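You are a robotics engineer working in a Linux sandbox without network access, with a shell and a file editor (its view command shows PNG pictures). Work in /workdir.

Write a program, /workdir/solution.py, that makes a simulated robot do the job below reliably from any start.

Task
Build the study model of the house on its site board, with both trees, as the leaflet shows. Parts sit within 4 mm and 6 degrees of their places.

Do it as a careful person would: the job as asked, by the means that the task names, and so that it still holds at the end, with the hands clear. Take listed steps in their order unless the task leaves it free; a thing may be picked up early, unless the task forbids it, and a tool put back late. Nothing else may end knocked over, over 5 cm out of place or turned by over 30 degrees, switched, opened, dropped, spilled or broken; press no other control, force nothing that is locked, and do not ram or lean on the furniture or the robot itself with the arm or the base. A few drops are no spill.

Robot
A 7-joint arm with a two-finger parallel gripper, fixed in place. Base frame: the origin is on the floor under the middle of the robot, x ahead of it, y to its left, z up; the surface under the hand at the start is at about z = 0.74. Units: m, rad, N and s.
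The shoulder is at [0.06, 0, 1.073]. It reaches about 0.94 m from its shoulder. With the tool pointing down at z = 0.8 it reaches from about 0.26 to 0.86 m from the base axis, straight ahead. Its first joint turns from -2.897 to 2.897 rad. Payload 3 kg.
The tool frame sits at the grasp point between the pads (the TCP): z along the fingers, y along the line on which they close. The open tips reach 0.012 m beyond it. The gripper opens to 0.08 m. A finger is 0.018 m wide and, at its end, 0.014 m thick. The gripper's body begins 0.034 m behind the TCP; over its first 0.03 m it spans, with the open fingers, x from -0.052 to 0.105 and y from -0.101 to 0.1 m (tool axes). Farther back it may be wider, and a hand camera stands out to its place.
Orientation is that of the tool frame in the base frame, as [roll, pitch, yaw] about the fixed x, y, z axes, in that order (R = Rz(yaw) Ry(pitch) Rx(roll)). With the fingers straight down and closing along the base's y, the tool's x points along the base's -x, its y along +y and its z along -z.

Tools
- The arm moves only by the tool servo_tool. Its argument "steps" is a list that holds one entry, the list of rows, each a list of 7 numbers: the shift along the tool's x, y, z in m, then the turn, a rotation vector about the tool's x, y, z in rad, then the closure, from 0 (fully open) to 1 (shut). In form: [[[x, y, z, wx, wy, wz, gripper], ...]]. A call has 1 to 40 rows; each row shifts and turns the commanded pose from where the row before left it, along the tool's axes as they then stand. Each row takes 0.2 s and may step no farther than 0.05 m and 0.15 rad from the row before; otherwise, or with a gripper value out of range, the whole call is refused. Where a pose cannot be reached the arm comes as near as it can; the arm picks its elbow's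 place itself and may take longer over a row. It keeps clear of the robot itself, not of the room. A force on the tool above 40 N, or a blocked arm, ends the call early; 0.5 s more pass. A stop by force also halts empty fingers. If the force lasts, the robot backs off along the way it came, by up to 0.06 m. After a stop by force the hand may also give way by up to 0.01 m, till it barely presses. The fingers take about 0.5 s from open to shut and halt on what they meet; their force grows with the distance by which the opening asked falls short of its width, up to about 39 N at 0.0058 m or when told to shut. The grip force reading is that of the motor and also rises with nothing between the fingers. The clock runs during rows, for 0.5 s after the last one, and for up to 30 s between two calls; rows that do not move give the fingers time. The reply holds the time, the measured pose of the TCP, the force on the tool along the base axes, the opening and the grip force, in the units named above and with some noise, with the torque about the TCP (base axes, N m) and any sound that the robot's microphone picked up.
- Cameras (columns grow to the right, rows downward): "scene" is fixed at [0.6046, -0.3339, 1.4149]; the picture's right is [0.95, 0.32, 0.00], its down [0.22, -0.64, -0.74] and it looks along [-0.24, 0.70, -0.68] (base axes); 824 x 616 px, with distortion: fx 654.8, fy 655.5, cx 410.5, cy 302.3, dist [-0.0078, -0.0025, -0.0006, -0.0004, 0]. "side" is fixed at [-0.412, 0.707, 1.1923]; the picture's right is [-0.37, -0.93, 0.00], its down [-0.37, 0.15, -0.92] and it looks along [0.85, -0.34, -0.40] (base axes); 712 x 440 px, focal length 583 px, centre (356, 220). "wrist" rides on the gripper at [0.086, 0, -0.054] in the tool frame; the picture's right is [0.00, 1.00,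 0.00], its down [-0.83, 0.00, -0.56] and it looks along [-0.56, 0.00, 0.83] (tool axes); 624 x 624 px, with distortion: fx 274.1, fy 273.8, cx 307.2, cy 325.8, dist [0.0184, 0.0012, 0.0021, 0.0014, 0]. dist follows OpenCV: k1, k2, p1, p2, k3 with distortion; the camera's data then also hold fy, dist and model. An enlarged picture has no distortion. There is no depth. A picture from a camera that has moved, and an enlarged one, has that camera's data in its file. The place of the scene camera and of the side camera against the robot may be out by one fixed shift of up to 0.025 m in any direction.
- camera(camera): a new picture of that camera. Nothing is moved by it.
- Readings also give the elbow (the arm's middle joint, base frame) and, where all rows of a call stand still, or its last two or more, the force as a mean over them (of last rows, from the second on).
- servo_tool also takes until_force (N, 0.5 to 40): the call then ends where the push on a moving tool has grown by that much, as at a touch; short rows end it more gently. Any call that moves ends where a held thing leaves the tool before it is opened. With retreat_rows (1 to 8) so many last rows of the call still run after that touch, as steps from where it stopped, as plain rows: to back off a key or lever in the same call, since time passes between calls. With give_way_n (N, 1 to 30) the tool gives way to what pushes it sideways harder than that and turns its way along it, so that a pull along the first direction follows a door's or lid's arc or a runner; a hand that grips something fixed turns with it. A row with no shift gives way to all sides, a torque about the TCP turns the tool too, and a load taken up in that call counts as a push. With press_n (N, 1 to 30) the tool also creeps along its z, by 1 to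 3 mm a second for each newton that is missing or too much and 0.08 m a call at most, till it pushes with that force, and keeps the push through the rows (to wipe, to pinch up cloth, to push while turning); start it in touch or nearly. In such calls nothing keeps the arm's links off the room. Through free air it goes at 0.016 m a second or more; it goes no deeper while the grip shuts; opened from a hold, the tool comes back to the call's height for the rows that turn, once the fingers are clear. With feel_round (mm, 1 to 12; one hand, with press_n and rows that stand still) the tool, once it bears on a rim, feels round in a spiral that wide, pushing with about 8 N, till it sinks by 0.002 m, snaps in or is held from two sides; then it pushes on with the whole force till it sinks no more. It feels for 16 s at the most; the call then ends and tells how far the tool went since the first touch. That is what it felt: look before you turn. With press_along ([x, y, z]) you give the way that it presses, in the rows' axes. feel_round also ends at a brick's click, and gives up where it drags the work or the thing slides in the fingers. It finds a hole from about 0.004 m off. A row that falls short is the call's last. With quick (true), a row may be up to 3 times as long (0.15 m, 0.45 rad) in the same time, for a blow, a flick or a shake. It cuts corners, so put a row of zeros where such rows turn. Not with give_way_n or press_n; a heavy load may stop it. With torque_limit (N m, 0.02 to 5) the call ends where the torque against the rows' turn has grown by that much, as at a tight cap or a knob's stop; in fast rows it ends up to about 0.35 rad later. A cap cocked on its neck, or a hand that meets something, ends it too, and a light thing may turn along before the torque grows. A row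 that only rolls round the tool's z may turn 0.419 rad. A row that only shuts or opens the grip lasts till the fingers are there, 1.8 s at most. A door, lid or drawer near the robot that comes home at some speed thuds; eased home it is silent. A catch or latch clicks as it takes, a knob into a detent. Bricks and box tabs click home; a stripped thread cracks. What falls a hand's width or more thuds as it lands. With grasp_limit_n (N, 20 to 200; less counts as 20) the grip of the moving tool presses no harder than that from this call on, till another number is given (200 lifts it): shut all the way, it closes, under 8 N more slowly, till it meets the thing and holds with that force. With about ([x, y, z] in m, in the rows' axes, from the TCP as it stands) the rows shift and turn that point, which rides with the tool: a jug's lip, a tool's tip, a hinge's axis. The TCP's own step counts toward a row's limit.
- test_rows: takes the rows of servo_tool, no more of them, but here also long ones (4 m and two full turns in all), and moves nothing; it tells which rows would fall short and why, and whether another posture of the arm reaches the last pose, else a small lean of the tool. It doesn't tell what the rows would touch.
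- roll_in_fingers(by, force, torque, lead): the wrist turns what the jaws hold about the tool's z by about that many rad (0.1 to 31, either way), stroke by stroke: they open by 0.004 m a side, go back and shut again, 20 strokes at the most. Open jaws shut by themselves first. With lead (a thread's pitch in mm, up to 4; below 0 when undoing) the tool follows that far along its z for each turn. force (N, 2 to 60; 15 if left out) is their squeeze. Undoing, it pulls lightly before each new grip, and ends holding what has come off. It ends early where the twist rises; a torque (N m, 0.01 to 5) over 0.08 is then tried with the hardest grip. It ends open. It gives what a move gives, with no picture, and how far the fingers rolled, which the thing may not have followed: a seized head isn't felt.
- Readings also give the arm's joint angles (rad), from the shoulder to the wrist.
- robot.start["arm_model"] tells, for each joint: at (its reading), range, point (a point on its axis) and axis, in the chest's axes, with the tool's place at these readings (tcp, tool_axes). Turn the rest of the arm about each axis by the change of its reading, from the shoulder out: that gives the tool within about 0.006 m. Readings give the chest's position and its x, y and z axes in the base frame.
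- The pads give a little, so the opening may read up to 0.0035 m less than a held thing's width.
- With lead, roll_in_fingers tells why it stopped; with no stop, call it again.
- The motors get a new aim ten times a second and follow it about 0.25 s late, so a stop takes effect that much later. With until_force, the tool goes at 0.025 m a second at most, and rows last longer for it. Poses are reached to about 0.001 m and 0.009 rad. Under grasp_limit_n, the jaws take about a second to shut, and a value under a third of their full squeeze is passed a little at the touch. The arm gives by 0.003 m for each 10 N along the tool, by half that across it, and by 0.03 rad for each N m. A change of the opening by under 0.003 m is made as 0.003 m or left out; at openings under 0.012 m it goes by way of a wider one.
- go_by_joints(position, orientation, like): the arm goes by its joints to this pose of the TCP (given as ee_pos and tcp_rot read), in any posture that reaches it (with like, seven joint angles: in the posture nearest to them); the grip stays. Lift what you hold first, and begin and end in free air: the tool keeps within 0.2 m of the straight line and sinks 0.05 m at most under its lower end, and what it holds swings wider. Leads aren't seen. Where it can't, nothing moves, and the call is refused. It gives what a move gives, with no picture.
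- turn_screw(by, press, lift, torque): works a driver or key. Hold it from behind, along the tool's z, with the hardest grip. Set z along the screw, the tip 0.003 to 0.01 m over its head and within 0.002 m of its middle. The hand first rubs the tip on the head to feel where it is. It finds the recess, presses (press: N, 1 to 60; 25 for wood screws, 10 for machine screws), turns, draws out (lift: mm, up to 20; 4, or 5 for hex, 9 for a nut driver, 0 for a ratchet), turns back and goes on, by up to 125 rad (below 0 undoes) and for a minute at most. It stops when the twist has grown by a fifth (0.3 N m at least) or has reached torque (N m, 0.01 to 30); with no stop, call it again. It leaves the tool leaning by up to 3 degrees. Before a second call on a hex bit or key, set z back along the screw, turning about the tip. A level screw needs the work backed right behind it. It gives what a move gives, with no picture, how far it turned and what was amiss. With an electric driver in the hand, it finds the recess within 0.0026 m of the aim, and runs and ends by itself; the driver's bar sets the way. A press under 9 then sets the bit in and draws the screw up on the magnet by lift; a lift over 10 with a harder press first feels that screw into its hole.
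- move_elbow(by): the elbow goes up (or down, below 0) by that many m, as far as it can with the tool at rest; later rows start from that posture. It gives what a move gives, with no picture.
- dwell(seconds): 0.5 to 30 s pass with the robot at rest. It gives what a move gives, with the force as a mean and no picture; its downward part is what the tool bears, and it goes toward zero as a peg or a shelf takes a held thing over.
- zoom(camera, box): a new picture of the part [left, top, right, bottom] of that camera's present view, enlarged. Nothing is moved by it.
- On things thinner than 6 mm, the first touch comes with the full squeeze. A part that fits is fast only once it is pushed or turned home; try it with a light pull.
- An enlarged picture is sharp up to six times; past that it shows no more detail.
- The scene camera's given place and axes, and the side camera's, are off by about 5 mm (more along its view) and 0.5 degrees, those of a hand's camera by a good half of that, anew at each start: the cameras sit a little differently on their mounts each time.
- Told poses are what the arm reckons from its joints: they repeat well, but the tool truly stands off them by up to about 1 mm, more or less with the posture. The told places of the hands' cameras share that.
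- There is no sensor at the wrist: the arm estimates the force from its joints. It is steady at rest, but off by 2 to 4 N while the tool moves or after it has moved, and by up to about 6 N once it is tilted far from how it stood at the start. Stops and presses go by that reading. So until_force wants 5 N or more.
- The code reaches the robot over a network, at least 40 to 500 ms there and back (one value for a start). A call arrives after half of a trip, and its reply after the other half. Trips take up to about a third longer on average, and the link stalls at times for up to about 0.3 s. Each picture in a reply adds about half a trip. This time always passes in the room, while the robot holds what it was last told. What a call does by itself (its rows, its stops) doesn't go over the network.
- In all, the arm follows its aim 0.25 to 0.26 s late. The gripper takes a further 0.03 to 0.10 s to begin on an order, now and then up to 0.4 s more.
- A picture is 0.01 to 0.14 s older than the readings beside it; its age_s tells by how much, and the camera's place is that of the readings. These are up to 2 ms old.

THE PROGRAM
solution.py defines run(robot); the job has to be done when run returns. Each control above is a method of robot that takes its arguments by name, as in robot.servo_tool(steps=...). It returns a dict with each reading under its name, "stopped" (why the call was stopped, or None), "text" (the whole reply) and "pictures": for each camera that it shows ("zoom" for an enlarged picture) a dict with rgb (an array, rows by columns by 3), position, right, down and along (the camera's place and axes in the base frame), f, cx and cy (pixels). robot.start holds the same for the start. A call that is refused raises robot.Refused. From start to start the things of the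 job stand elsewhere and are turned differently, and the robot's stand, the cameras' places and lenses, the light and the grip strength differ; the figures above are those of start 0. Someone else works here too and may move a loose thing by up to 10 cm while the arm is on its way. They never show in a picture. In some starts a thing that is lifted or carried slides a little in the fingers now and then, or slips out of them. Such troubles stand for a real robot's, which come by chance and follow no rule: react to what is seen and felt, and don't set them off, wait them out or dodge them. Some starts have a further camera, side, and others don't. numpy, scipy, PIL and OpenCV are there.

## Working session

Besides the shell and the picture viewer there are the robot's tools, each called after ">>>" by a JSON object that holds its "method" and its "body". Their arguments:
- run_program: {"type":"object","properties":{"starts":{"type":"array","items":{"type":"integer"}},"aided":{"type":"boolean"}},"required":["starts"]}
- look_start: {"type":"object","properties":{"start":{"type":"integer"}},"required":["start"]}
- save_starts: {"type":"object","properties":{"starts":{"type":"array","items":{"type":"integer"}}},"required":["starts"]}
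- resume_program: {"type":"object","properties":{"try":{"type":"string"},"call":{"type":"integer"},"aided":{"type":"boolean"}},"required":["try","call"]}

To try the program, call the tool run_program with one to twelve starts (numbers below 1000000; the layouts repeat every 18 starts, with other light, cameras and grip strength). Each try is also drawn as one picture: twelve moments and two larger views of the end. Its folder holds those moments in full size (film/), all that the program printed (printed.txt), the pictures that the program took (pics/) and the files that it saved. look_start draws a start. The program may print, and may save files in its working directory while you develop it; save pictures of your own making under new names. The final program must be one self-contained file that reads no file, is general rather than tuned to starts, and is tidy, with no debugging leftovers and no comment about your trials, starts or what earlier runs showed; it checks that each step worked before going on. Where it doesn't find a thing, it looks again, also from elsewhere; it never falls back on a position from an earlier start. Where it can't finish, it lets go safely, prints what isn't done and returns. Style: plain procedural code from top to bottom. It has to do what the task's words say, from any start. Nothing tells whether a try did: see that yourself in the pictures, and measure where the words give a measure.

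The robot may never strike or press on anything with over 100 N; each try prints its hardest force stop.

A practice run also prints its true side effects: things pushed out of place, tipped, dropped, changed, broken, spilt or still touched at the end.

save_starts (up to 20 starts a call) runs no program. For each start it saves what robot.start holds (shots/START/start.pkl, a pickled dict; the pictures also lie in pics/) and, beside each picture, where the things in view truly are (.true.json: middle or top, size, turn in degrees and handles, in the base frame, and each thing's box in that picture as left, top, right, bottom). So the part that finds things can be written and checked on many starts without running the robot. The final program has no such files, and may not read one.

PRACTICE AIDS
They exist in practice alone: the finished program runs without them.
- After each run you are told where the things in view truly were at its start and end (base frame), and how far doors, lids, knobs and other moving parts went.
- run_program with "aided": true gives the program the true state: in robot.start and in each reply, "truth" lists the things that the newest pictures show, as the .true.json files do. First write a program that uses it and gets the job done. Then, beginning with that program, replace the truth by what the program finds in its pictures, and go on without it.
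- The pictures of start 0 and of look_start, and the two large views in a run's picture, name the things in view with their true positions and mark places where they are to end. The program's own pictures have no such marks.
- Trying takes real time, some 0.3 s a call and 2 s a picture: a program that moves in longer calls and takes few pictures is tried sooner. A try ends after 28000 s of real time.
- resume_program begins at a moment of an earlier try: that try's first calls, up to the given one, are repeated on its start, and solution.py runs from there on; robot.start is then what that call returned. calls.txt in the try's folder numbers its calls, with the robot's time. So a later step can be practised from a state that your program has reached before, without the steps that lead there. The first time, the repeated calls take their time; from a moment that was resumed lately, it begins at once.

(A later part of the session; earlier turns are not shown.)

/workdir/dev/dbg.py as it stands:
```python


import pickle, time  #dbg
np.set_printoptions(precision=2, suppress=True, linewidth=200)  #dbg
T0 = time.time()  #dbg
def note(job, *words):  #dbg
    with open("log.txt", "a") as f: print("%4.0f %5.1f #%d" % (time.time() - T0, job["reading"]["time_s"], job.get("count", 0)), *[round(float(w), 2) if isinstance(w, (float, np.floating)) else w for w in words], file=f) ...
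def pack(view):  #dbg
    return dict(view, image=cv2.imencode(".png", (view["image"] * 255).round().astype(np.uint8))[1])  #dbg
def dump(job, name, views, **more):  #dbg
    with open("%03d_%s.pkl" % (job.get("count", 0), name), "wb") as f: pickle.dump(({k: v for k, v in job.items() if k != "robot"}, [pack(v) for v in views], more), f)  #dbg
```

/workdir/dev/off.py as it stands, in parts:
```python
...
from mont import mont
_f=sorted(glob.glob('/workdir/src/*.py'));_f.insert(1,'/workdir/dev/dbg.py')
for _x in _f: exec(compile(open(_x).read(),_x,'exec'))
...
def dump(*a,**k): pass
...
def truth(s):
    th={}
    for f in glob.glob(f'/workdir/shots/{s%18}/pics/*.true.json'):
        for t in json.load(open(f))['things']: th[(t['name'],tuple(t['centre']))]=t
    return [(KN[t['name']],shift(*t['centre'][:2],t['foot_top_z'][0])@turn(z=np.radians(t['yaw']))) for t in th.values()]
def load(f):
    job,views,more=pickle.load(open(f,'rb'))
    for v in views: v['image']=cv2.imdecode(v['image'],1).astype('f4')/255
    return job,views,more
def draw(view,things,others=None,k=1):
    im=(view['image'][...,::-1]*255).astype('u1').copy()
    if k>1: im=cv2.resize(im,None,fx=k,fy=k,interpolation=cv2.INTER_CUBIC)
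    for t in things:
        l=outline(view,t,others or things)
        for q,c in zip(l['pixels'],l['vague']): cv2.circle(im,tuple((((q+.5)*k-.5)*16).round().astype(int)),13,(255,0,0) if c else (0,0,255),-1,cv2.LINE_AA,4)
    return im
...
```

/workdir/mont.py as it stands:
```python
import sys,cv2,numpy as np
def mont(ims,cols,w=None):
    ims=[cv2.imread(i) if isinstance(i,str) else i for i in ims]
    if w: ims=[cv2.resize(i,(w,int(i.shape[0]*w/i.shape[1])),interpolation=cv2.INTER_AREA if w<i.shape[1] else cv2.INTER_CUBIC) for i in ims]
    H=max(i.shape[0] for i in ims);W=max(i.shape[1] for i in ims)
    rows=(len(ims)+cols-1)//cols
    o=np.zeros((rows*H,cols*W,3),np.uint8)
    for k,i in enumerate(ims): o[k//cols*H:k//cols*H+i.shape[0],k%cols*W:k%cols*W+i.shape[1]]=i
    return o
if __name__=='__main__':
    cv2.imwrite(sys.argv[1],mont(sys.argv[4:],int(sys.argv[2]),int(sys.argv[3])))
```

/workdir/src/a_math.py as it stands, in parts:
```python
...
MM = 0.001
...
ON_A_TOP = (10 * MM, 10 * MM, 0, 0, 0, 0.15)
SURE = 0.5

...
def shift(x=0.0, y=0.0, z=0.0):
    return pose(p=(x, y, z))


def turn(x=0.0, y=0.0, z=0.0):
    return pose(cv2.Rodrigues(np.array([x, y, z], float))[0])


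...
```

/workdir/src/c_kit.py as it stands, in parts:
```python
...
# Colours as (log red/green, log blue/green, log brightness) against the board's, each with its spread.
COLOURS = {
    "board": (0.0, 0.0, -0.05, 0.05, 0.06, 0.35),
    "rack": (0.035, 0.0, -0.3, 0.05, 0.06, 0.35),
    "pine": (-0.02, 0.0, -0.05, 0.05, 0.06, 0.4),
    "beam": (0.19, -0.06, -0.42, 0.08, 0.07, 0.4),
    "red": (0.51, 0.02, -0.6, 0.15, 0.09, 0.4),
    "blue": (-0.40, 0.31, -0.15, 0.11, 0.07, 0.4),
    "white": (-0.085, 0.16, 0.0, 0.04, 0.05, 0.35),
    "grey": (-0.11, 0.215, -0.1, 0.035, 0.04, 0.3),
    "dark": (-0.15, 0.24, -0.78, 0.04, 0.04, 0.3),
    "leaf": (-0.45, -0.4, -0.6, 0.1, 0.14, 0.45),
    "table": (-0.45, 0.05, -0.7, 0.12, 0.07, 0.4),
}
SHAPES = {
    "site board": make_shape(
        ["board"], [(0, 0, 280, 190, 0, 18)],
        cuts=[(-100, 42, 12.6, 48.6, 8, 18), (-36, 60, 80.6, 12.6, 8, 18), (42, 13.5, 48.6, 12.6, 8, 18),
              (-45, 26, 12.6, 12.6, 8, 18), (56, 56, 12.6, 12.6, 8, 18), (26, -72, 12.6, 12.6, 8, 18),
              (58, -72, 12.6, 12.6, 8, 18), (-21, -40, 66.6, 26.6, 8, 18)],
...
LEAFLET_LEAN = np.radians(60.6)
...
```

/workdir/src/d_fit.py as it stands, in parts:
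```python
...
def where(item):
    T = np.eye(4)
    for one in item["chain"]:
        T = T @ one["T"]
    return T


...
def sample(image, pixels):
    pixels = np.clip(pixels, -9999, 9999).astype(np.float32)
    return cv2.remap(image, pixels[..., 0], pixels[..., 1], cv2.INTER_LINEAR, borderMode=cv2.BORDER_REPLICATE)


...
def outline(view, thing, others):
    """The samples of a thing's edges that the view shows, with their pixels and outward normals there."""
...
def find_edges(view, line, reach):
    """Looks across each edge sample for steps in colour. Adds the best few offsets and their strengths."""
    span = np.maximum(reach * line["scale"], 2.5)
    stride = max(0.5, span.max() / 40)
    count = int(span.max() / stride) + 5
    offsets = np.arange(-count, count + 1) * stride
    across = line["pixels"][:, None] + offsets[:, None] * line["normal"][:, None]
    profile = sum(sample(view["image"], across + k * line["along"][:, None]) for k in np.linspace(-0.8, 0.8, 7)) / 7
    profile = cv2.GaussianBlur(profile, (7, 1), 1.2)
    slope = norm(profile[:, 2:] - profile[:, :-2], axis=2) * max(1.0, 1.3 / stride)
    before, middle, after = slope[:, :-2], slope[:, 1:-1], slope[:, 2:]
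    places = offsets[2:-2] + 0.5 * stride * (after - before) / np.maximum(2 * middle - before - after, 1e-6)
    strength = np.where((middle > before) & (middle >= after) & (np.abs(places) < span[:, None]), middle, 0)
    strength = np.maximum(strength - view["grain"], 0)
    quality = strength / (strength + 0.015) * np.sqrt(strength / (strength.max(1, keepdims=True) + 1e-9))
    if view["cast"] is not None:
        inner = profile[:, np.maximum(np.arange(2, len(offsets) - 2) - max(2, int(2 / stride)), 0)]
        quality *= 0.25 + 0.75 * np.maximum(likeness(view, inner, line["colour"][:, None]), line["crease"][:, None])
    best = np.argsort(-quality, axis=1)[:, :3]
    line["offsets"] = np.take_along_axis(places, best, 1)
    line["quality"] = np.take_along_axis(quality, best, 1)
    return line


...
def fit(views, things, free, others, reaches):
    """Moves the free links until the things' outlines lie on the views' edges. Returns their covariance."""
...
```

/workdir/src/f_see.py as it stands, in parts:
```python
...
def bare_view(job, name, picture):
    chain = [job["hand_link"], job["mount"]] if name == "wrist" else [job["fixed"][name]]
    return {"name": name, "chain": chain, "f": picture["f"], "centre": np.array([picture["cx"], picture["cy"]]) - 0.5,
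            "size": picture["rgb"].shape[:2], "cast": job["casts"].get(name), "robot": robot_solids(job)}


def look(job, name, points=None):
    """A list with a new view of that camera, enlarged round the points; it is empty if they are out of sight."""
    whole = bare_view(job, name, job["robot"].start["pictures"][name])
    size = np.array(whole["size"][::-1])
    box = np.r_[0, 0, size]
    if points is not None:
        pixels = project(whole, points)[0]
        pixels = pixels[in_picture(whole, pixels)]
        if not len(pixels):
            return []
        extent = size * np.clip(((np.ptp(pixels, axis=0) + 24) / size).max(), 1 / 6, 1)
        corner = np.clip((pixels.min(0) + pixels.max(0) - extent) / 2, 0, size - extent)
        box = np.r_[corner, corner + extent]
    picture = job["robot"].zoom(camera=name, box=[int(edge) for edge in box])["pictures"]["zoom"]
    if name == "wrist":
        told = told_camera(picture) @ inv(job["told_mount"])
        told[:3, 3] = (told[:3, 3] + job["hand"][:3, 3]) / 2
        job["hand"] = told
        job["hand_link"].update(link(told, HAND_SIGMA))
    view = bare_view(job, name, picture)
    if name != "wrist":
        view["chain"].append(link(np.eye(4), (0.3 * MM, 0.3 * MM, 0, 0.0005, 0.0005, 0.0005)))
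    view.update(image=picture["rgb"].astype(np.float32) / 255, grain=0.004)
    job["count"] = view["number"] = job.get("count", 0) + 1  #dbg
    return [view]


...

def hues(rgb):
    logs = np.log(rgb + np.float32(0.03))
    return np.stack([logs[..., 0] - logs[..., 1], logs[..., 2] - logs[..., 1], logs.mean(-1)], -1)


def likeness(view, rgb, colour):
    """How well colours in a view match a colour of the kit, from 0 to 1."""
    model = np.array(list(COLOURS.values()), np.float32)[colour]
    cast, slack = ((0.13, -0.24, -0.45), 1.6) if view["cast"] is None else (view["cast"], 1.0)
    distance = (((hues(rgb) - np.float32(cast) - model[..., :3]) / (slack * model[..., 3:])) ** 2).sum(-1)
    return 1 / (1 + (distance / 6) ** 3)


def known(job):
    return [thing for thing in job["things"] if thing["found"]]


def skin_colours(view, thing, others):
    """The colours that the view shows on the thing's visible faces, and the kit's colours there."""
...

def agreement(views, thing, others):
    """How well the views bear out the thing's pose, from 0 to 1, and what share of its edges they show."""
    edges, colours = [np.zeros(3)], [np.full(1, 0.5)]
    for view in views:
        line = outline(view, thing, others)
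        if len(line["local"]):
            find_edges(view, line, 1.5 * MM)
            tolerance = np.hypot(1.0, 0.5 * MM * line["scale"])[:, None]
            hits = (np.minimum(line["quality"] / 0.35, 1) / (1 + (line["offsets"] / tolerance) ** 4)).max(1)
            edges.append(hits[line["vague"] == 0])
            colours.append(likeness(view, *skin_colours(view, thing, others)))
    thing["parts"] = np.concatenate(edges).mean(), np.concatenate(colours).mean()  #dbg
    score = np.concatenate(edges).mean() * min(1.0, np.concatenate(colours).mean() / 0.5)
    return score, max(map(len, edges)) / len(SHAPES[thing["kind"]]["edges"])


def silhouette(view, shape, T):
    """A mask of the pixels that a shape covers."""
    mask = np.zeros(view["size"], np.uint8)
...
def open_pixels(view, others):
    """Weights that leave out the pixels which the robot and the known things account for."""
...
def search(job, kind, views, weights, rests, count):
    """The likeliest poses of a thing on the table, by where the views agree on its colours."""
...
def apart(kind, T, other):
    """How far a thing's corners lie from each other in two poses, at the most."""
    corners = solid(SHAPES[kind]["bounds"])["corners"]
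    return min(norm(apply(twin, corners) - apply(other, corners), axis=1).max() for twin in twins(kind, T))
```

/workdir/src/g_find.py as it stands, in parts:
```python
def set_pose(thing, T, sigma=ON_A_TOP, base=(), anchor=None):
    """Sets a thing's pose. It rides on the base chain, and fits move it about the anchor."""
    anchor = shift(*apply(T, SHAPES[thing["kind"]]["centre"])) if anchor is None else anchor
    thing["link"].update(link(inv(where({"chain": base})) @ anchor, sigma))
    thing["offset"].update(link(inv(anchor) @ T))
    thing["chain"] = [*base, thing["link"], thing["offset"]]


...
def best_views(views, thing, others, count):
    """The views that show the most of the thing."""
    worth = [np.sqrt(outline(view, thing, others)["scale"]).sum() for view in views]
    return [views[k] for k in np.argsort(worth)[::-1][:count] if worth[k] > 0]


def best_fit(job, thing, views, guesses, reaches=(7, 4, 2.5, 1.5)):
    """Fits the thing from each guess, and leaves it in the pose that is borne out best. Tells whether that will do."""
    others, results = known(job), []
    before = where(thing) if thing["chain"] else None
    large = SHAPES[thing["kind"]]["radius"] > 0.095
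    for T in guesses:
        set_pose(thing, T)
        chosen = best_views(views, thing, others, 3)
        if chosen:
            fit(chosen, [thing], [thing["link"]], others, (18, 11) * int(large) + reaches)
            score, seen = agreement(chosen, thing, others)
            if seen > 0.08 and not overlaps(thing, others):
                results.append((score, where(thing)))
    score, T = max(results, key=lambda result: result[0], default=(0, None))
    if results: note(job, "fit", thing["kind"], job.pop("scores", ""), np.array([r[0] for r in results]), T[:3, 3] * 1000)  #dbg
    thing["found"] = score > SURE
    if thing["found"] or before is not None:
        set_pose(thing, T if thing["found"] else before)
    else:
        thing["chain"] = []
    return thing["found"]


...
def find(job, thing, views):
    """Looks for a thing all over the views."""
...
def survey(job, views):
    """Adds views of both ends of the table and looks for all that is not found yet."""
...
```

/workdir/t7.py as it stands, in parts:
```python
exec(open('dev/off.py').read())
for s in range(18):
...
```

View /tmp/a.png

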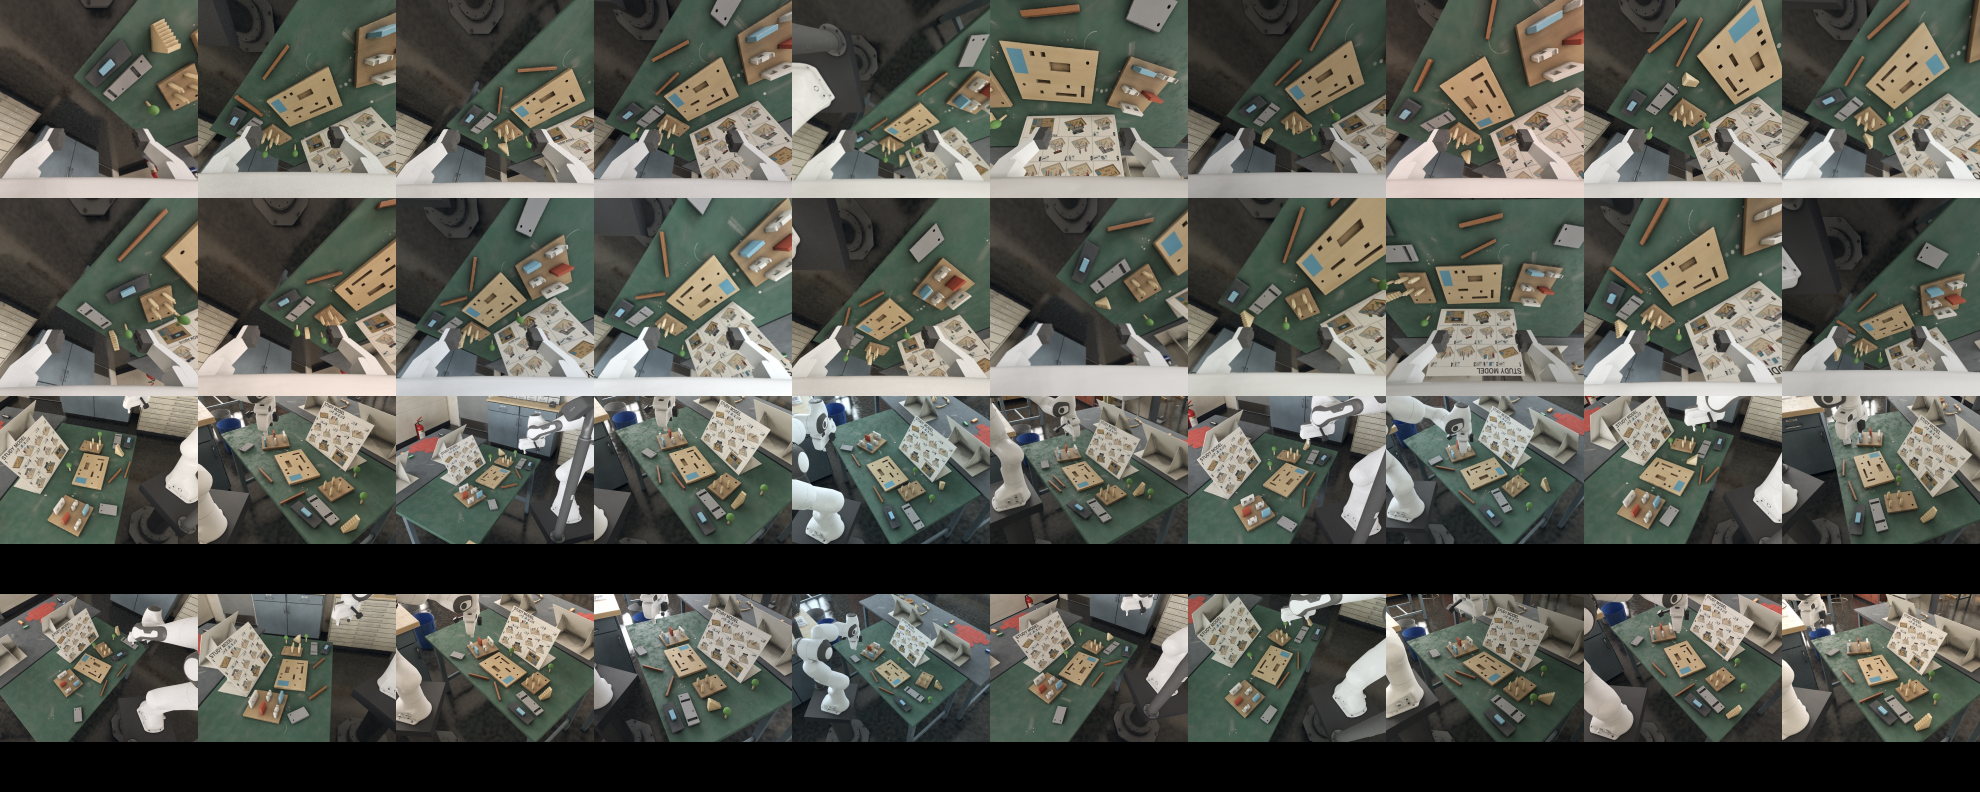

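```bash
cd /workdir && cat > t8.py <<'EOF'
exec(open('dev/off.py').read())
out={}
for s in (0,2,3,4,5,7,10,15,17,8,13,1):
    job,V,_=load(glob.glob(f'runs/01[23]_start{s}/*survey.pkl')[0])
    tr=truth(s);w=[T for k,T in tr if k=='window wall'][0];c=[T for k,T in tr if k=='column']
    C=c[0].copy();C[:3,3]=np.mean([x[:3,3] for x in c],0)
    tr+=[('wall rack',w@shift(0,-.07,-.006)),('column rack',C@shift(0,.0325,-.006))]
    for t in job['things']: t['found']=False
    job['table']=.74
    for k,T in tr:
        t=[t for t in job['things'] if t['kind']==k and not t['found']][0];set_pose(t,T,(.001,.001,0,0,0,.01));t['found']=True
    K=known(job)
    for v in V: v['cast']=None
    fit(V[:7],K,[job['mount'],job['fixed']['scene']],K,(12,8,5,3))
    fit(V[:7],K,[job['mount'],job['fixed']['scene']]+[t['link'] for t in K],K,(2,1.5))
    for n in('wrist','scene'):
        X=[skin_colours(v,job['board'],K) for v in V if v['name']==n];job['casts'][n]=np.median(hues(np.vstack([a[b==0] for a,b in X])),0)
    for v in V: v['cast']=job['casts'][v['name']]
    for t in job['things']:
        if t['kind']=='tree' and s!=1: find(job,t,V)
    pickle.dump(({k:v for k,v in job.items()},[pack(v) for v in V],{}),open(f'dev/lab{s}.pkl','wb'))
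EOF
python3 t8.py | cut -c1-100; cat > t9.py <<'EOF'
exec(open('dev/off.py').read())
D={}
for s in (0,2,3,4,5,7,10,15,17,8,13,1):
    job,V,_=load(f'dev/lab{s}.pkl');K=known(job);E={}
    for v in V:
        for t in K:
            sk=SHAPES[t['kind']]['skin']
            a,b=skin_colours(v,t,K)
            for k in np.unique(b):
                E.setdefault((v['name'],list(COLOURS)[k]),[]).append(a[b==k])
                if s!=1: D.setdefault((list(COLOURS)[k],t['kind']),[]).append(hues(a[b==k])-v['cast'])
        im=v['image'][::4,::4].reshape(-1,3);h=hues(im);g=im[(h[:,0]<-.15)&(h[:,1]<-.04)]
        E.setdefault((v['name'],'table'),[]).append(g)
        if s!=1: D.setdefault(('table',''),[]).append(hues(g)-v['cast'])
    print(s,[(n,job['casts'][n],np.median(hues(np.vstack(E[n,'table'])),0)-job['casts'][n]) for n in('wrist','scene')].__repr__().replace('array',''))
    if s in(1,0): print({k[1]:np.median(np.vstack(x),0) for k,x in E.items() if k[0]=='wrist'}.__repr__().replace('array','').replace(', dtype=float32',''))
for k in sorted(D):
    X=np.vstack(D[k]);q=np.percentile(X,[10,25,50,75,90],axis=0);print(k,*q.T)
EOF
python3 t9.py
```

```text
    fit tree [0.4, 0.36, 0.25] [0.93 0.91 0.44] [678.95 225.86 740.  ]
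    fit tree [0.36, 0.25, 0.17] [0.91 0.44 0.47] [483.47 567.22 740.  ]
    fit tree [0.4, 0.39, 0.17] [0.89 0.96 0.4 ] [824.19  88.63 740.  ]
    fit tree [0.4, 0.17, 0.15] [0.89 0.4  0.15] [813.38 352.43 740.  ]
    fit tree [0.36, 0.34, 0.17] [0.88 0.94 0.27] [682.26 112.32 740.  ]
    fit tree [0.36, 0.17, 0.15] [0.88 0.27 0.58] [854.3  302.16 740.  ]
    fit tree [0.36, 0.34, 0.19] [0.97 0.96 0.47] [600.03 334.52 740.  ]
    fit tree [0.34, 0.19, 0.17] [0.96 0.47 0.46] [458.87 534.01 740.  ]
    fit tree [0.37, 0.36, 0.24] [0.92 0.93] [ 679.14 -307.58  740.  ]
    fit tree [0.37, 0.24, 0.16] [0.92 0.55] [ 719.38 -449.71  740.  ]
    fit tree [0.38, 0.37, 0.17] [0.92 0.93 0.37] [752.24 291.71 740.  ]
    fit tree [0.38, 0.17, 0.16] [0.92 0.37] [772.88  19.77 740.  ]
    fit tree [0.38, 0.31, 0.17] [0.95 0.88 0.27] [765.7  179.45 740.  ]
    fit tree [0.31, 0.17, 0.15] [0.88 0.27 0.47] [672.8  380.59 740.  ]
    fit tree [0.33, 0.31, 0.17] [0.95 0.95 0.32] [667.87 482.74 740.  ]
    fit tree [0.31, 0.17, 0.17] [0.95 0.32 0.48] [381.74 634.8  740.  ]
    fit tree [0.4, 0.34, 0.18] [0.93 0.93 0.4 ] [ 731.96 -371.65  740.  ]
    fit tree [0.34, 0.18, 0.14] [0.93 0.4  0.41] [ 509.78 -462.69  740.  ]
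    fit tree [0.39, 0.35, 0.19] [0.89 0.94 0.4 ] [723.25  98.26 740.  ]
    fit tree [0.39, 0.19, 0.18] [0.89 0.4 ] [642.97 392.8  740.  ]
    fit tree [0.38, 0.3, 0.19] [0.91 0.95 0.38] [716.56  98.9  740.  ]
    fit tree [0.38, 0.19, 0.17] [0.91 0.38 0.44] [829.16 318.58 740.  ]
0 [('wrist', ([ 0.12, -0.23, -0.53], dtype=float32), ([-0.35,  0.1 , -0.68], dtype=float32)), ('scene', ([ 0.1 , -0.21, -0.33], dtype=float32), ([-0.32,  0.08, -0.69], dtype=float32))]
{'board': ([0.66, 0.58, 0.45]), 'blue': ([0.37, 0.53, 0.59]), 'rack': ([0.49, 0.41, 0.32]), 'red': ([0.51, 0.26, 0.2 ]), 'white': ([0.63, 0.61, 0.56]), 'pine': ([0.68, 0.61, 0.48]), 'grey': ([0.51, 0.5 , 0.49]), 'beam': ([0.4 , 0.27, 0.18]), 'dark': ([0.24, 0.24, 0.25]), 'leaf': ([0.34, 0.46, 0.27]), 'table': ([0.24, 0.31, 0.26])}
2 [('wrist', ([ 0.14, -0.26, -0.41], dtype=float32), ([-0.34,  0.11, -0.67], dtype=float32)), ('scene', ([ 0.12, -0.25, -0.54], dtype=float32), ([-0.36,  0.11, -0.58], dtype=float32))]
3 [('wrist', ([ 0.13, -0.26, -0.48], dtype=float32), ([-0.34,  0.11, -0.65], dtype=float32)), ('scene', ([ 0.11, -0.22, -0.48], dtype=float32), ([-0.33,  0.09, -0.71], dtype=float32))]
4 [('wrist', ([ 0.14, -0.25, -0.44], dtype=float32), ([-0.35,  0.11, -0.68], dtype=float32)), ('scene', ([ 0.15, -0.22, -0.44], dtype=float32), ([-0.33,  0.06, -0.82], dtype=float32))]
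5 [('wrist', ([ 0.16, -0.26, -0.47], dtype=float32), ([-0.35,  0.1 , -0.68], dtype=float32)), ('scene', ([ 0.14, -0.25, -0.27], dtype=float32), ([-0.35,  0.11, -0.56], dtype=float32))]
7 [('wrist', ([ 0.13, -0.25, -0.52], dtype=float32), ([-0.34,  0.11, -0.7 ], dtype=float32)), ('scene', ([ 0.15, -0.23, -0.57], dtype=float32), ([-0.34,  0.08, -0.73], dtype=float32))]
10 [('wrist', ([ 0.13, -0.23, -0.43], dtype=float32), ([-0.34,  0.1 , -0.7 ], dtype=float32)), ('scene', ([ 0.14, -0.24, -0.38], dtype=float32), ([-0.35,  0.1 , -0.56], dtype=float32))]
15 [('wrist', ([ 0.09, -0.22, -0.51], dtype=float32), ([-0.34,  0.11, -0.65], dtype=float32)), ('scene', ([ 0.04, -0.18, -0.3 ], dtype=float32), ([-0.32,  0.1 , -0.69], dtype=float32))]
17 [('wrist', ([ 0.13, -0.25, -0.62], dtype=float32), ([-0.34,  0.11, -0.67], dtype=float32)), ('scene', ([ 0.1 , -0.22, -0.27], dtype=float32), ([-0.35,  0.11, -0.54], dtype=float32))]
8 [('wrist', ([ 0.13, -0.25, -0.48], dtype=float32), ([-0.34,  0.1 , -0.65], dtype=float32)), ('scene', ([ 0.12, -0.24, -0.35], dtype=float32), ([-0.36,  0.1 , -0.62], dtype=float32))]
13 [('wrist', ([ 0.13, -0.25, -0.45], dtype=float32), ([-0.34,  0.1 , -0.65], dtype=float32)), ('scene', ([ 0.13, -0.24, -0.45], dtype=float32), ([-0.33,  0.08, -0.77], dtype=float32))]
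1 [('wrist', ([ 0.  , -0.  ,  0.02], dtype=float32), ([-0.21, -0.12, -0.36], dtype=float32)), ('scene', ([ 0.15, -0.25, -0.52], dtype=float32), ([-0.36,  0.1 , -0.56], dtype=float32))]
{'board': ([1.  , 1.  , 0.99]), 'rack': ([1.  , 0.94, 0.75]), 'blue': ([0.9, 1. , 1. ]), 'red': ([0.99, 0.65, 0.52]), 'white': ([1.  , 1.  , 0.99]), 'grey': ([1., 1., 1.]), 'table': ([0.61, 0.77, 0.67]), 'beam': ([0.96, 0.76, 0.57]), 'dark': ([0.56, 0.58, 0.59]), 'pine': ([1.  , 1.  , 0.99])}
('beam', 'beam') [0.11 0.16 0.21 0.24 0.28] [-0.14 -0.11 -0.07 -0.02  0.02] [-1.05 -0.87 -0.52 -0.36 -0.28]
('blue', 'blue wall') [-0.43 -0.4  -0.37 -0.33 -0.28] [0.25 0.28 0.31 0.32 0.33] [-0.51 -0.38 -0.14  0.03  0.11]
('blue', 'roof') [-0.44 -0.4  -0.38 -0.36 -0.33] [0.29 0.3  0.31 0.33 0.35] [-0.41 -0.16 -0.    0.04  0.09]
('blue', 'site board') [-0.53 -0.51 -0.49 -0.47 -0.44] [0.32 0.33 0.35 0.36 0.36] [-0.25 -0.22 -0.19 -0.16 -0.13]
('board', 'site board') [-0.01 -0.01  0.    0.01  0.01] [-0.02 -0.01  0.    0.01  0.03] [-0.1  -0.04  0.    0.03  0.07]
('dark', 'roof') [-0.2  -0.17 -0.15 -0.14 -0.13] [0.21 0.23 0.25 0.26 0.28] [-1.04 -0.9  -0.79 -0.72 -0.66]
('grey', 'long slab') [-0.13 -0.12 -0.11 -0.1  -0.1 ] [0.19 0.2  0.21 0.22 0.23] [-0.25 -0.15 -0.1  -0.07 -0.03]
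('grey', 'terrace slab') [-0.14 -0.12 -0.12 -0.11 -0.11] [0.2  0.21 0.22 0.23 0.23] [-0.69 -0.11 -0.02  0.02  0.04]
('leaf', 'tree') [-0.43 -0.43 -0.42 -0.4  -0.38] [-0.33 -0.3  -0.27 -0.23 -0.18] [-0.76 -0.64 -0.43 -0.27 -0.2 ]
('pine', 'column') [-0.06 -0.04 -0.02  0.    0.04] [-0.08 -0.03  0.01  0.04  0.06] [-0.34 -0.14  0.03  0.19  0.27]
('pine', 'staircase') [-0.06 -0.04 -0.02  0.01  0.03] [-0.09 -0.04 -0.01  0.03  0.06] [-0.4  -0.22 -0.04  0.12  0.21]
('pine', 'tree') [-0.1  -0.07 -0.04 -0.02  0.01] [-0.1  -0.03  0.01  0.03  0.06] [-0.61 -0.41 -0.16  0.05  0.15]
('rack', 'column rack') [0.02 0.04 0.05 0.06 0.07] [-0.05 -0.04 -0.03 -0.02  0.  ] [-0.51 -0.38 -0.29 -0.22 -0.17]
('rack', 'wall rack') [-0.02  0.01  0.03  0.04  0.06] [-0.03 -0.01  0.01  0.05  0.08] [-0.74 -0.41 -0.27 -0.17 -0.07]
('red', 'red wall') [0.34 0.44 0.51 0.54 0.57] [-0.02  0.    0.03  0.05  0.08] [-1.03 -0.86 -0.67 -0.46 -0.3 ]
('table', '') [-0.39 -0.37 -0.34 -0.32 -0.3 ] [0.07 0.09 0.1  0.12 0.13] [-0.95 -0.81 -0.67 -0.55 -0.47]
('white', 'notched wall') [-0.11 -0.1  -0.09 -0.08 -0.06] [0.11 0.15 0.17 0.19 0.2 ] [-0.37 -0.17  0.02  0.21  0.31]
('white', 'window wall') [-0.11 -0.1  -0.08 -0.07 -0.05] [0.11 0.14 0.17 0.19 0.2 ] [-0.27 -0.1   0.08  0.27  0.32]
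```

```bash
cd /workdir && cat > dev/ed.py <<'EOF'
import glob
def sub(a,b,n=1):
    hits=[f for f in sorted(glob.glob('/workdir/src/*.py')) if a in open(f).read()]
    assert hits,('missing',a)
    total=sum(open(f).read().count(a) for f in hits)
    assert n is None or total==n,('count',total,a)
    for f in hits:
        s=open(f).read();open(f,'w').write(s.replace(a,b))
def redef(name,text):
    import re
    for f in sorted(glob.glob('/workdir/src/*.py')):
        s=open(f).read();m=re.search(r'^def %s\(.*?(?=^\n\n(?:def |@|# -)|\Z)'%name,s,re.S|re.M)
        if m:
            t=text.strip('\n')
            open(f,'w').write(s[:m.start()]+t+'\n'+s[m.end():] if t else s[:m.start()-2]+s[m.end():]);return
    raise KeyError(name)
EOF
python3 - <<'EOF'
exec(open('/workdir/dev/ed.py').read())
s=open('src/c_kit.py').read();i=s.index('COLOURS = {');j=s.index('SHAPES = {')
open('src/c_kit.py','w').write(s[:i]+'''COLOURS = {
    "board": (0.0, 0.0, -0.05, 0.04, 0.05, 0.3),
    "rack": (0.035, 0.0, -0.35, 0.04, 0.05, 0.3),
    "pine": (-0.025, 0.0, -0.08, 0.045, 0.06, 0.33),
    "beam": (0.2, -0.065, -0.6, 0.06, 0.065, 0.35),
    "red": (0.5, 0.03, -0.65, 0.11, 0.06, 0.35),
    "blue": (-0.41, 0.315, -0.18, 0.09, 0.05, 0.3),
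    "white": (-0.085, 0.165, 0.03, 0.035, 0.045, 0.27),
    "grey": (-0.115, 0.215, -0.13, 0.03, 0.035, 0.22),
    "dark": (-0.155, 0.245, -0.8, 0.035, 0.035, 0.2),
    "leaf": (-0.41, -0.26, -0.48, 0.06, 0.08, 0.33),
}
TABLE_COLOUR = (-0.34, 0.1, -0.66)
'''+s[j:])
redef('likeness','''
def colour_cast(image):
    """The colour that the board would have in this picture, judged by the green table."""
    colours = hues(image[::4, ::4]).reshape(-1, 3)
    green = colours[(colours[:, 0] < -0.09) & (colours[:, 1] < -0.04)]
    return np.median(green, axis=0) - TABLE_COLOUR if len(green) > 500 else np.array([0.13, -0.24, -0.45])


def likeness(view, rgb, colour):
    """How well colours in a view match a colour of the kit, from 0 to 1. Burnt-out channels may be any brighter."""
    model = np.array(list(COLOURS.values()), np.float32)[colour]
    wanted = model[..., :3] + np.float32(view["cast"])
    miss = np.log(rgb + np.float32(0.03)) - wanted @ inv(TO_HUES)
    sound = (rgb < 0.92).astype(np.float32)
    shade = (miss * sound) @ np.ones((3, 1), np.float32) / (sound @ np.ones((3, 1), np.float32) + 0.01)
    miss = np.where(sound, miss, np.maximum(miss, shade)) @ TO_HUES / model[..., 3:]
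    return 1 / (1 + (np.einsum("...i,...i", miss, miss) / 6) ** 3)
''')
redef('hues','''
def hues(rgb):
    return np.log(rgb + np.float32(0.03)) @ TO_HUES
''')
sub("TABLE_COLOUR = (-0.34, 0.1, -0.66)\n","TABLE_COLOUR = (-0.34, 0.1, -0.66)\nTO_HUES = np.array([[1, 0, 1 / 3], [-1, -1, 1 / 3], [0, 1, 1 / 3]], np.float32)\n")
sub('''    shade = (miss * sound) @ np.ones((3, 1), np.float32) / (sound @ np.ones((3, 1), np.float32) + 0.01)
    miss = np.where(sound, miss, np.maximum(miss, shade)) @ TO_HUES / model[..., 3:]
''','''    shade = np.maximum(np.maximum(miss[..., :1], miss[..., 1:2]), miss[..., 2:])
    shade = np.where(burnt[..., :1] & burnt[..., 1:2] & burnt[..., 2:], np.maximum(shade, 0), shade)
    miss = np.where(burnt, shade, miss) @ TO_HUES / model[..., 3:]
''')
sub("    sound = (rgb < 0.92).astype(np.float32)\n","    burnt = rgb > 0.92\n")
sub(', "cast": job["casts"].get(name), "robot"',', "robot"')
sub('''    view.update(image=picture["rgb"].astype(np.float32) / 255, grain=0.004)
''','''    view["image"] = picture["rgb"].astype(np.float32) / 255
    if points is None:
        job["casts"][name] = colour_cast(view["image"])
    view["cast"] = job["casts"][name]
''')
sub('''    strength = np.maximum(strength - view["grain"], 0)
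''','''    strength = np.maximum(strength - 0.004, 0)
''')
sub('''    if view["cast"] is not None:
        inner = profile[:, np.maximum(np.arange(2, len(offsets) - 2) - max(2, int(2 / stride)), 0)]
        quality *= 0.25 + 0.75 * np.maximum(likeness(view, inner, line["colour"][:, None]), line["crease"][:, None])
    best = np.argsort(-quality, axis=1)[:, :3]
    line["offsets"] = np.take_along_axis(places, best, 1)
    line["quality"] = np.take_along_axis(quality, best, 1)
''','''    best = np.arange(len(places))[:, None], np.argsort(-quality, axis=1)[:, :4]
    inner = profile[best[0], np.maximum(best[1] + 2 - max(2, int(2 / stride)), 0)]
    own = np.maximum(likeness(view, inner, line["colour"][:, None]), line["crease"][:, None])
    line.update(offsets=places[best], strength=strength[best], quality=quality[best] * (0.25 + 0.75 * own))
''')
EOF
cat > t9.py <<'EOF'
exec(open('dev/off.py').read())
rng=np.random.default_rng(0);R={}
def feats(views,t,K):
    S=[];C=[]
    for v in views:
        l=outline(v,t,K)
        if not len(l['local']): continue
        find_edges(v,l,1.5*MM);tol=np.hypot(1.0,.5*MM*l['scale'])[:,None];near=1/(1+(l['offsets']/tol)**4);m=l['vague']==0
        rel=l['strength']/(l['strength'].max(1,keepdims=True)+1e-9)
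        S.append(np.c_[(np.minimum(l['quality']/.35,1)*near).max(1),*[(np.minimum(l['strength']/x,1)**2*near).max(1) for x in(.02,.04)],(np.minimum(l['strength']/.03,1)**2*near*np.minimum(2*rel,1)).max(1)][m]);C.append(likeness(v,*skin_colours(v,t,K)))
    return np.r_[np.vstack(S).mean(0),np.concatenate(C).mean()]
for s in (0,2,3,5,10,17,1):
    job,V,_=load(f'dev/lab{s}.pkl');K=known(job)
    for v in V: v['cast']=colour_cast(v['image'])
    for t in K:
        T=where(t);vs=best_views(V,t,K,3);R.setdefault(t['kind'],[[],[]])[0].append(feats(vs,t,K))
        for k in range(2):
            a=rng.uniform(0,7);U=shift(.02*np.cos(a),.02*np.sin(a))@T@turn(z=rng.uniform(-.6,.6));set_pose(t,U);fit(vs,[t],[t['link']],K,(4,2.5,1.5))
            if apart(t['kind'],where(t),T)>.005: R[t['kind']][1].append(feats(vs,t,K))
        set_pose(t,T)
for k,(a,b) in R.items(): print('%-13s'%k,'true min',np.min(a,0),'med',np.median(a,0),' false max',np.max(b,0))
EOF
python3 t9.py
```

```text
site board    true min [0.69 0.69 0.65 0.67 0.93] med [0.97 0.98 0.98 0.98 0.98]  false max [0.71 0.62 0.49 0.54 0.84]
wall rack     true min [0.78 0.81 0.81 0.8  0.74] med [0.92 0.92 0.92 0.92 0.91]  false max [0.54 0.59 0.49 0.51 0.79]
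column rack   true min [0.79 0.81 0.79 0.79 0.91] med [0.93 0.93 0.93 0.93 0.97]  false max [0.57 0.62 0.46 0.5  0.78]
blue wall     true min [0.75 0.76 0.76 0.76 0.89] med [0.96 0.96 0.96 0.96 0.91]  false max [0.5  0.75 0.63 0.66 0.55]
red wall      true min [0.92 0.92 0.92 0.91 0.88] med [0.97 0.97 0.97 0.97 0.94]  false max [0.67 0.6  0.47 0.49 0.81]
window wall   true min [0.67 0.62 0.52 0.56 0.76] med [0.94 0.94 0.93 0.92 0.96]  false max [0.62 0.65 0.53 0.55 0.69]
column        true min [0.65 0.65 0.63 0.63 0.84] med [0.96 0.96 0.96 0.96 0.94]  false max [0.72 0.72 0.64 0.63 0.86]
staircase     true min [0.57 0.6  0.58 0.56 0.89] med [0.96 0.96 0.96 0.96 0.97]  false max [0.54 0.67 0.55 0.55 0.82]
long slab     true min [0.84 0.86 0.83 0.83 0.85] med [0.96 0.96 0.96 0.96 0.95]  false max [0.56 0.63 0.48 0.5  0.65]
terrace slab  true min [0.82 0.86 0.85 0.85 0.87] med [0.89 0.89 0.89 0.89 0.94]  false max [0.58 0.6  0.49 0.51 0.8 ]
notched wall  true min [0.57 0.48 0.43 0.44 0.89] med [0.89 0.9  0.89 0.88 0.94]  false max [0.57 0.65 0.56 0.55 0.73]
beam          true min [0.75 0.8  0.77 0.78 0.71] med [0.96 0.96 0.96 0.96 0.88]  false max [0.43 0.62 0.5  0.54 0.5 ]
roof          true min [0.57 0.66 0.61 0.59 0.76] med [0.93 0.95 0.93 0.93 0.91]  false max [0.55 0.63 0.53 0.55 0.63]
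tree          true min [0.89 0.89 0.89 0.89 0.88] med [0.94 0.95 0.95 0.94 0.92]  false max [0.49 0.64 0.52 0.56 0.48]
```

```bash
cd /workdir && python3 - <<'EOF'
exec(open('/workdir/dev/ed.py').read())
redef('agreement','''
def agreement(views, thing, others):
    """How well the views bear out the thing's pose, from 0 to 1, and what share of its edges they show."""
    edges, colours = [np.zeros(2)], [np.full(1, 0.7)]
    for view in views:
        line = outline(view, thing, others)
        if len(line["local"]):
            find_edges(view, line, 1.5 * MM)
            tolerance = np.hypot(1.0, 0.5 * MM * line["scale"])[:, None]
            needed = np.maximum(0.03, line["strength"].max(1, keepdims=True) / 2.5)
            hits = (np.minimum(line["strength"] / needed, 1) ** 2 / (1 + (line["offsets"] / tolerance) ** 4)).max(1)
            burnt = sample(view["image"], line["pixels"][None])[0].min(1) > 0.92
            edges.append(hits[(line["vague"] == 0) & ~(burnt & (hits < 0.8))])
            colours.append(likeness(view, *skin_colours(view, thing, others)))
    thing["parts"] = np.array([np.concatenate(edges).mean(), np.concatenate(colours).mean()])  #dbg
    score = np.concatenate(edges).mean() * min(1.0, np.concatenate(colours).mean() / 0.7)
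    return float(score), max(map(len, edges)) / len(SHAPES[thing["kind"]]["edges"])
''')
sub("SURE = 0.5","SURE = 0.66")
EOF
cat > t9.py <<'EOF'
exec(open('dev/off.py').read())
ims=[]
for s in (0,2,5,8,10,17):
    job,V,_=load(f'dev/lab{s}.pkl');K=[job['board']]
    for v in V: v['cast']=colour_cast(v['image'])
    W=[open_pixels(v,K) for v in V];t=job['things'][1]
    g=search(job,'leaflet',V,W,[shift(z=2*MM)@turn(x=LEAFLET_LEAN)],3);print(job.pop('scores'),[T[:2,3] for T in g])
    set_pose(t,g[0])
    for i in(0,5):
        v=dict(V[i]);v['image']=v['image']*.5+.5*np.dstack([1-W[i],W[i]*likeness(v,v['image'],6),0*W[i]]);ims.append(draw(v,[t]))
cv2.imwrite('/tmp/a.png',mont(ims,4,450))
EOF
python3 t9.py
```

```text
[0.44, 0.42, 0.41] [array([0.54, 0.65]), array([0.56, 0.62]), array([0.68, 0.83])]
[0.54, 0.5, 0.48] [array([0.83, 0.64]), array([0.65, 0.56]), array([0.84, 0.61])]
[0.39, 0.39, 0.39] [array([ 0.84, -0.05]), array([ 0.79, -0.01]), array([ 0.68, -0.  ])]
[0.48, 0.45, 0.45] [array([1.07, 0.55]), array([0.66, 0.47]), array([1.06, 0.58])]
[0.49, 0.46, 0.46] [array([0.83, 0.89]), array([0.76, 0.54]), array([0.78, 0.83])]
[0.53, 0.51, 0.49] [array([ 0.27, -0.8 ]), array([ 0.26, -0.79]), array([ 0.29, -0.79])]
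```

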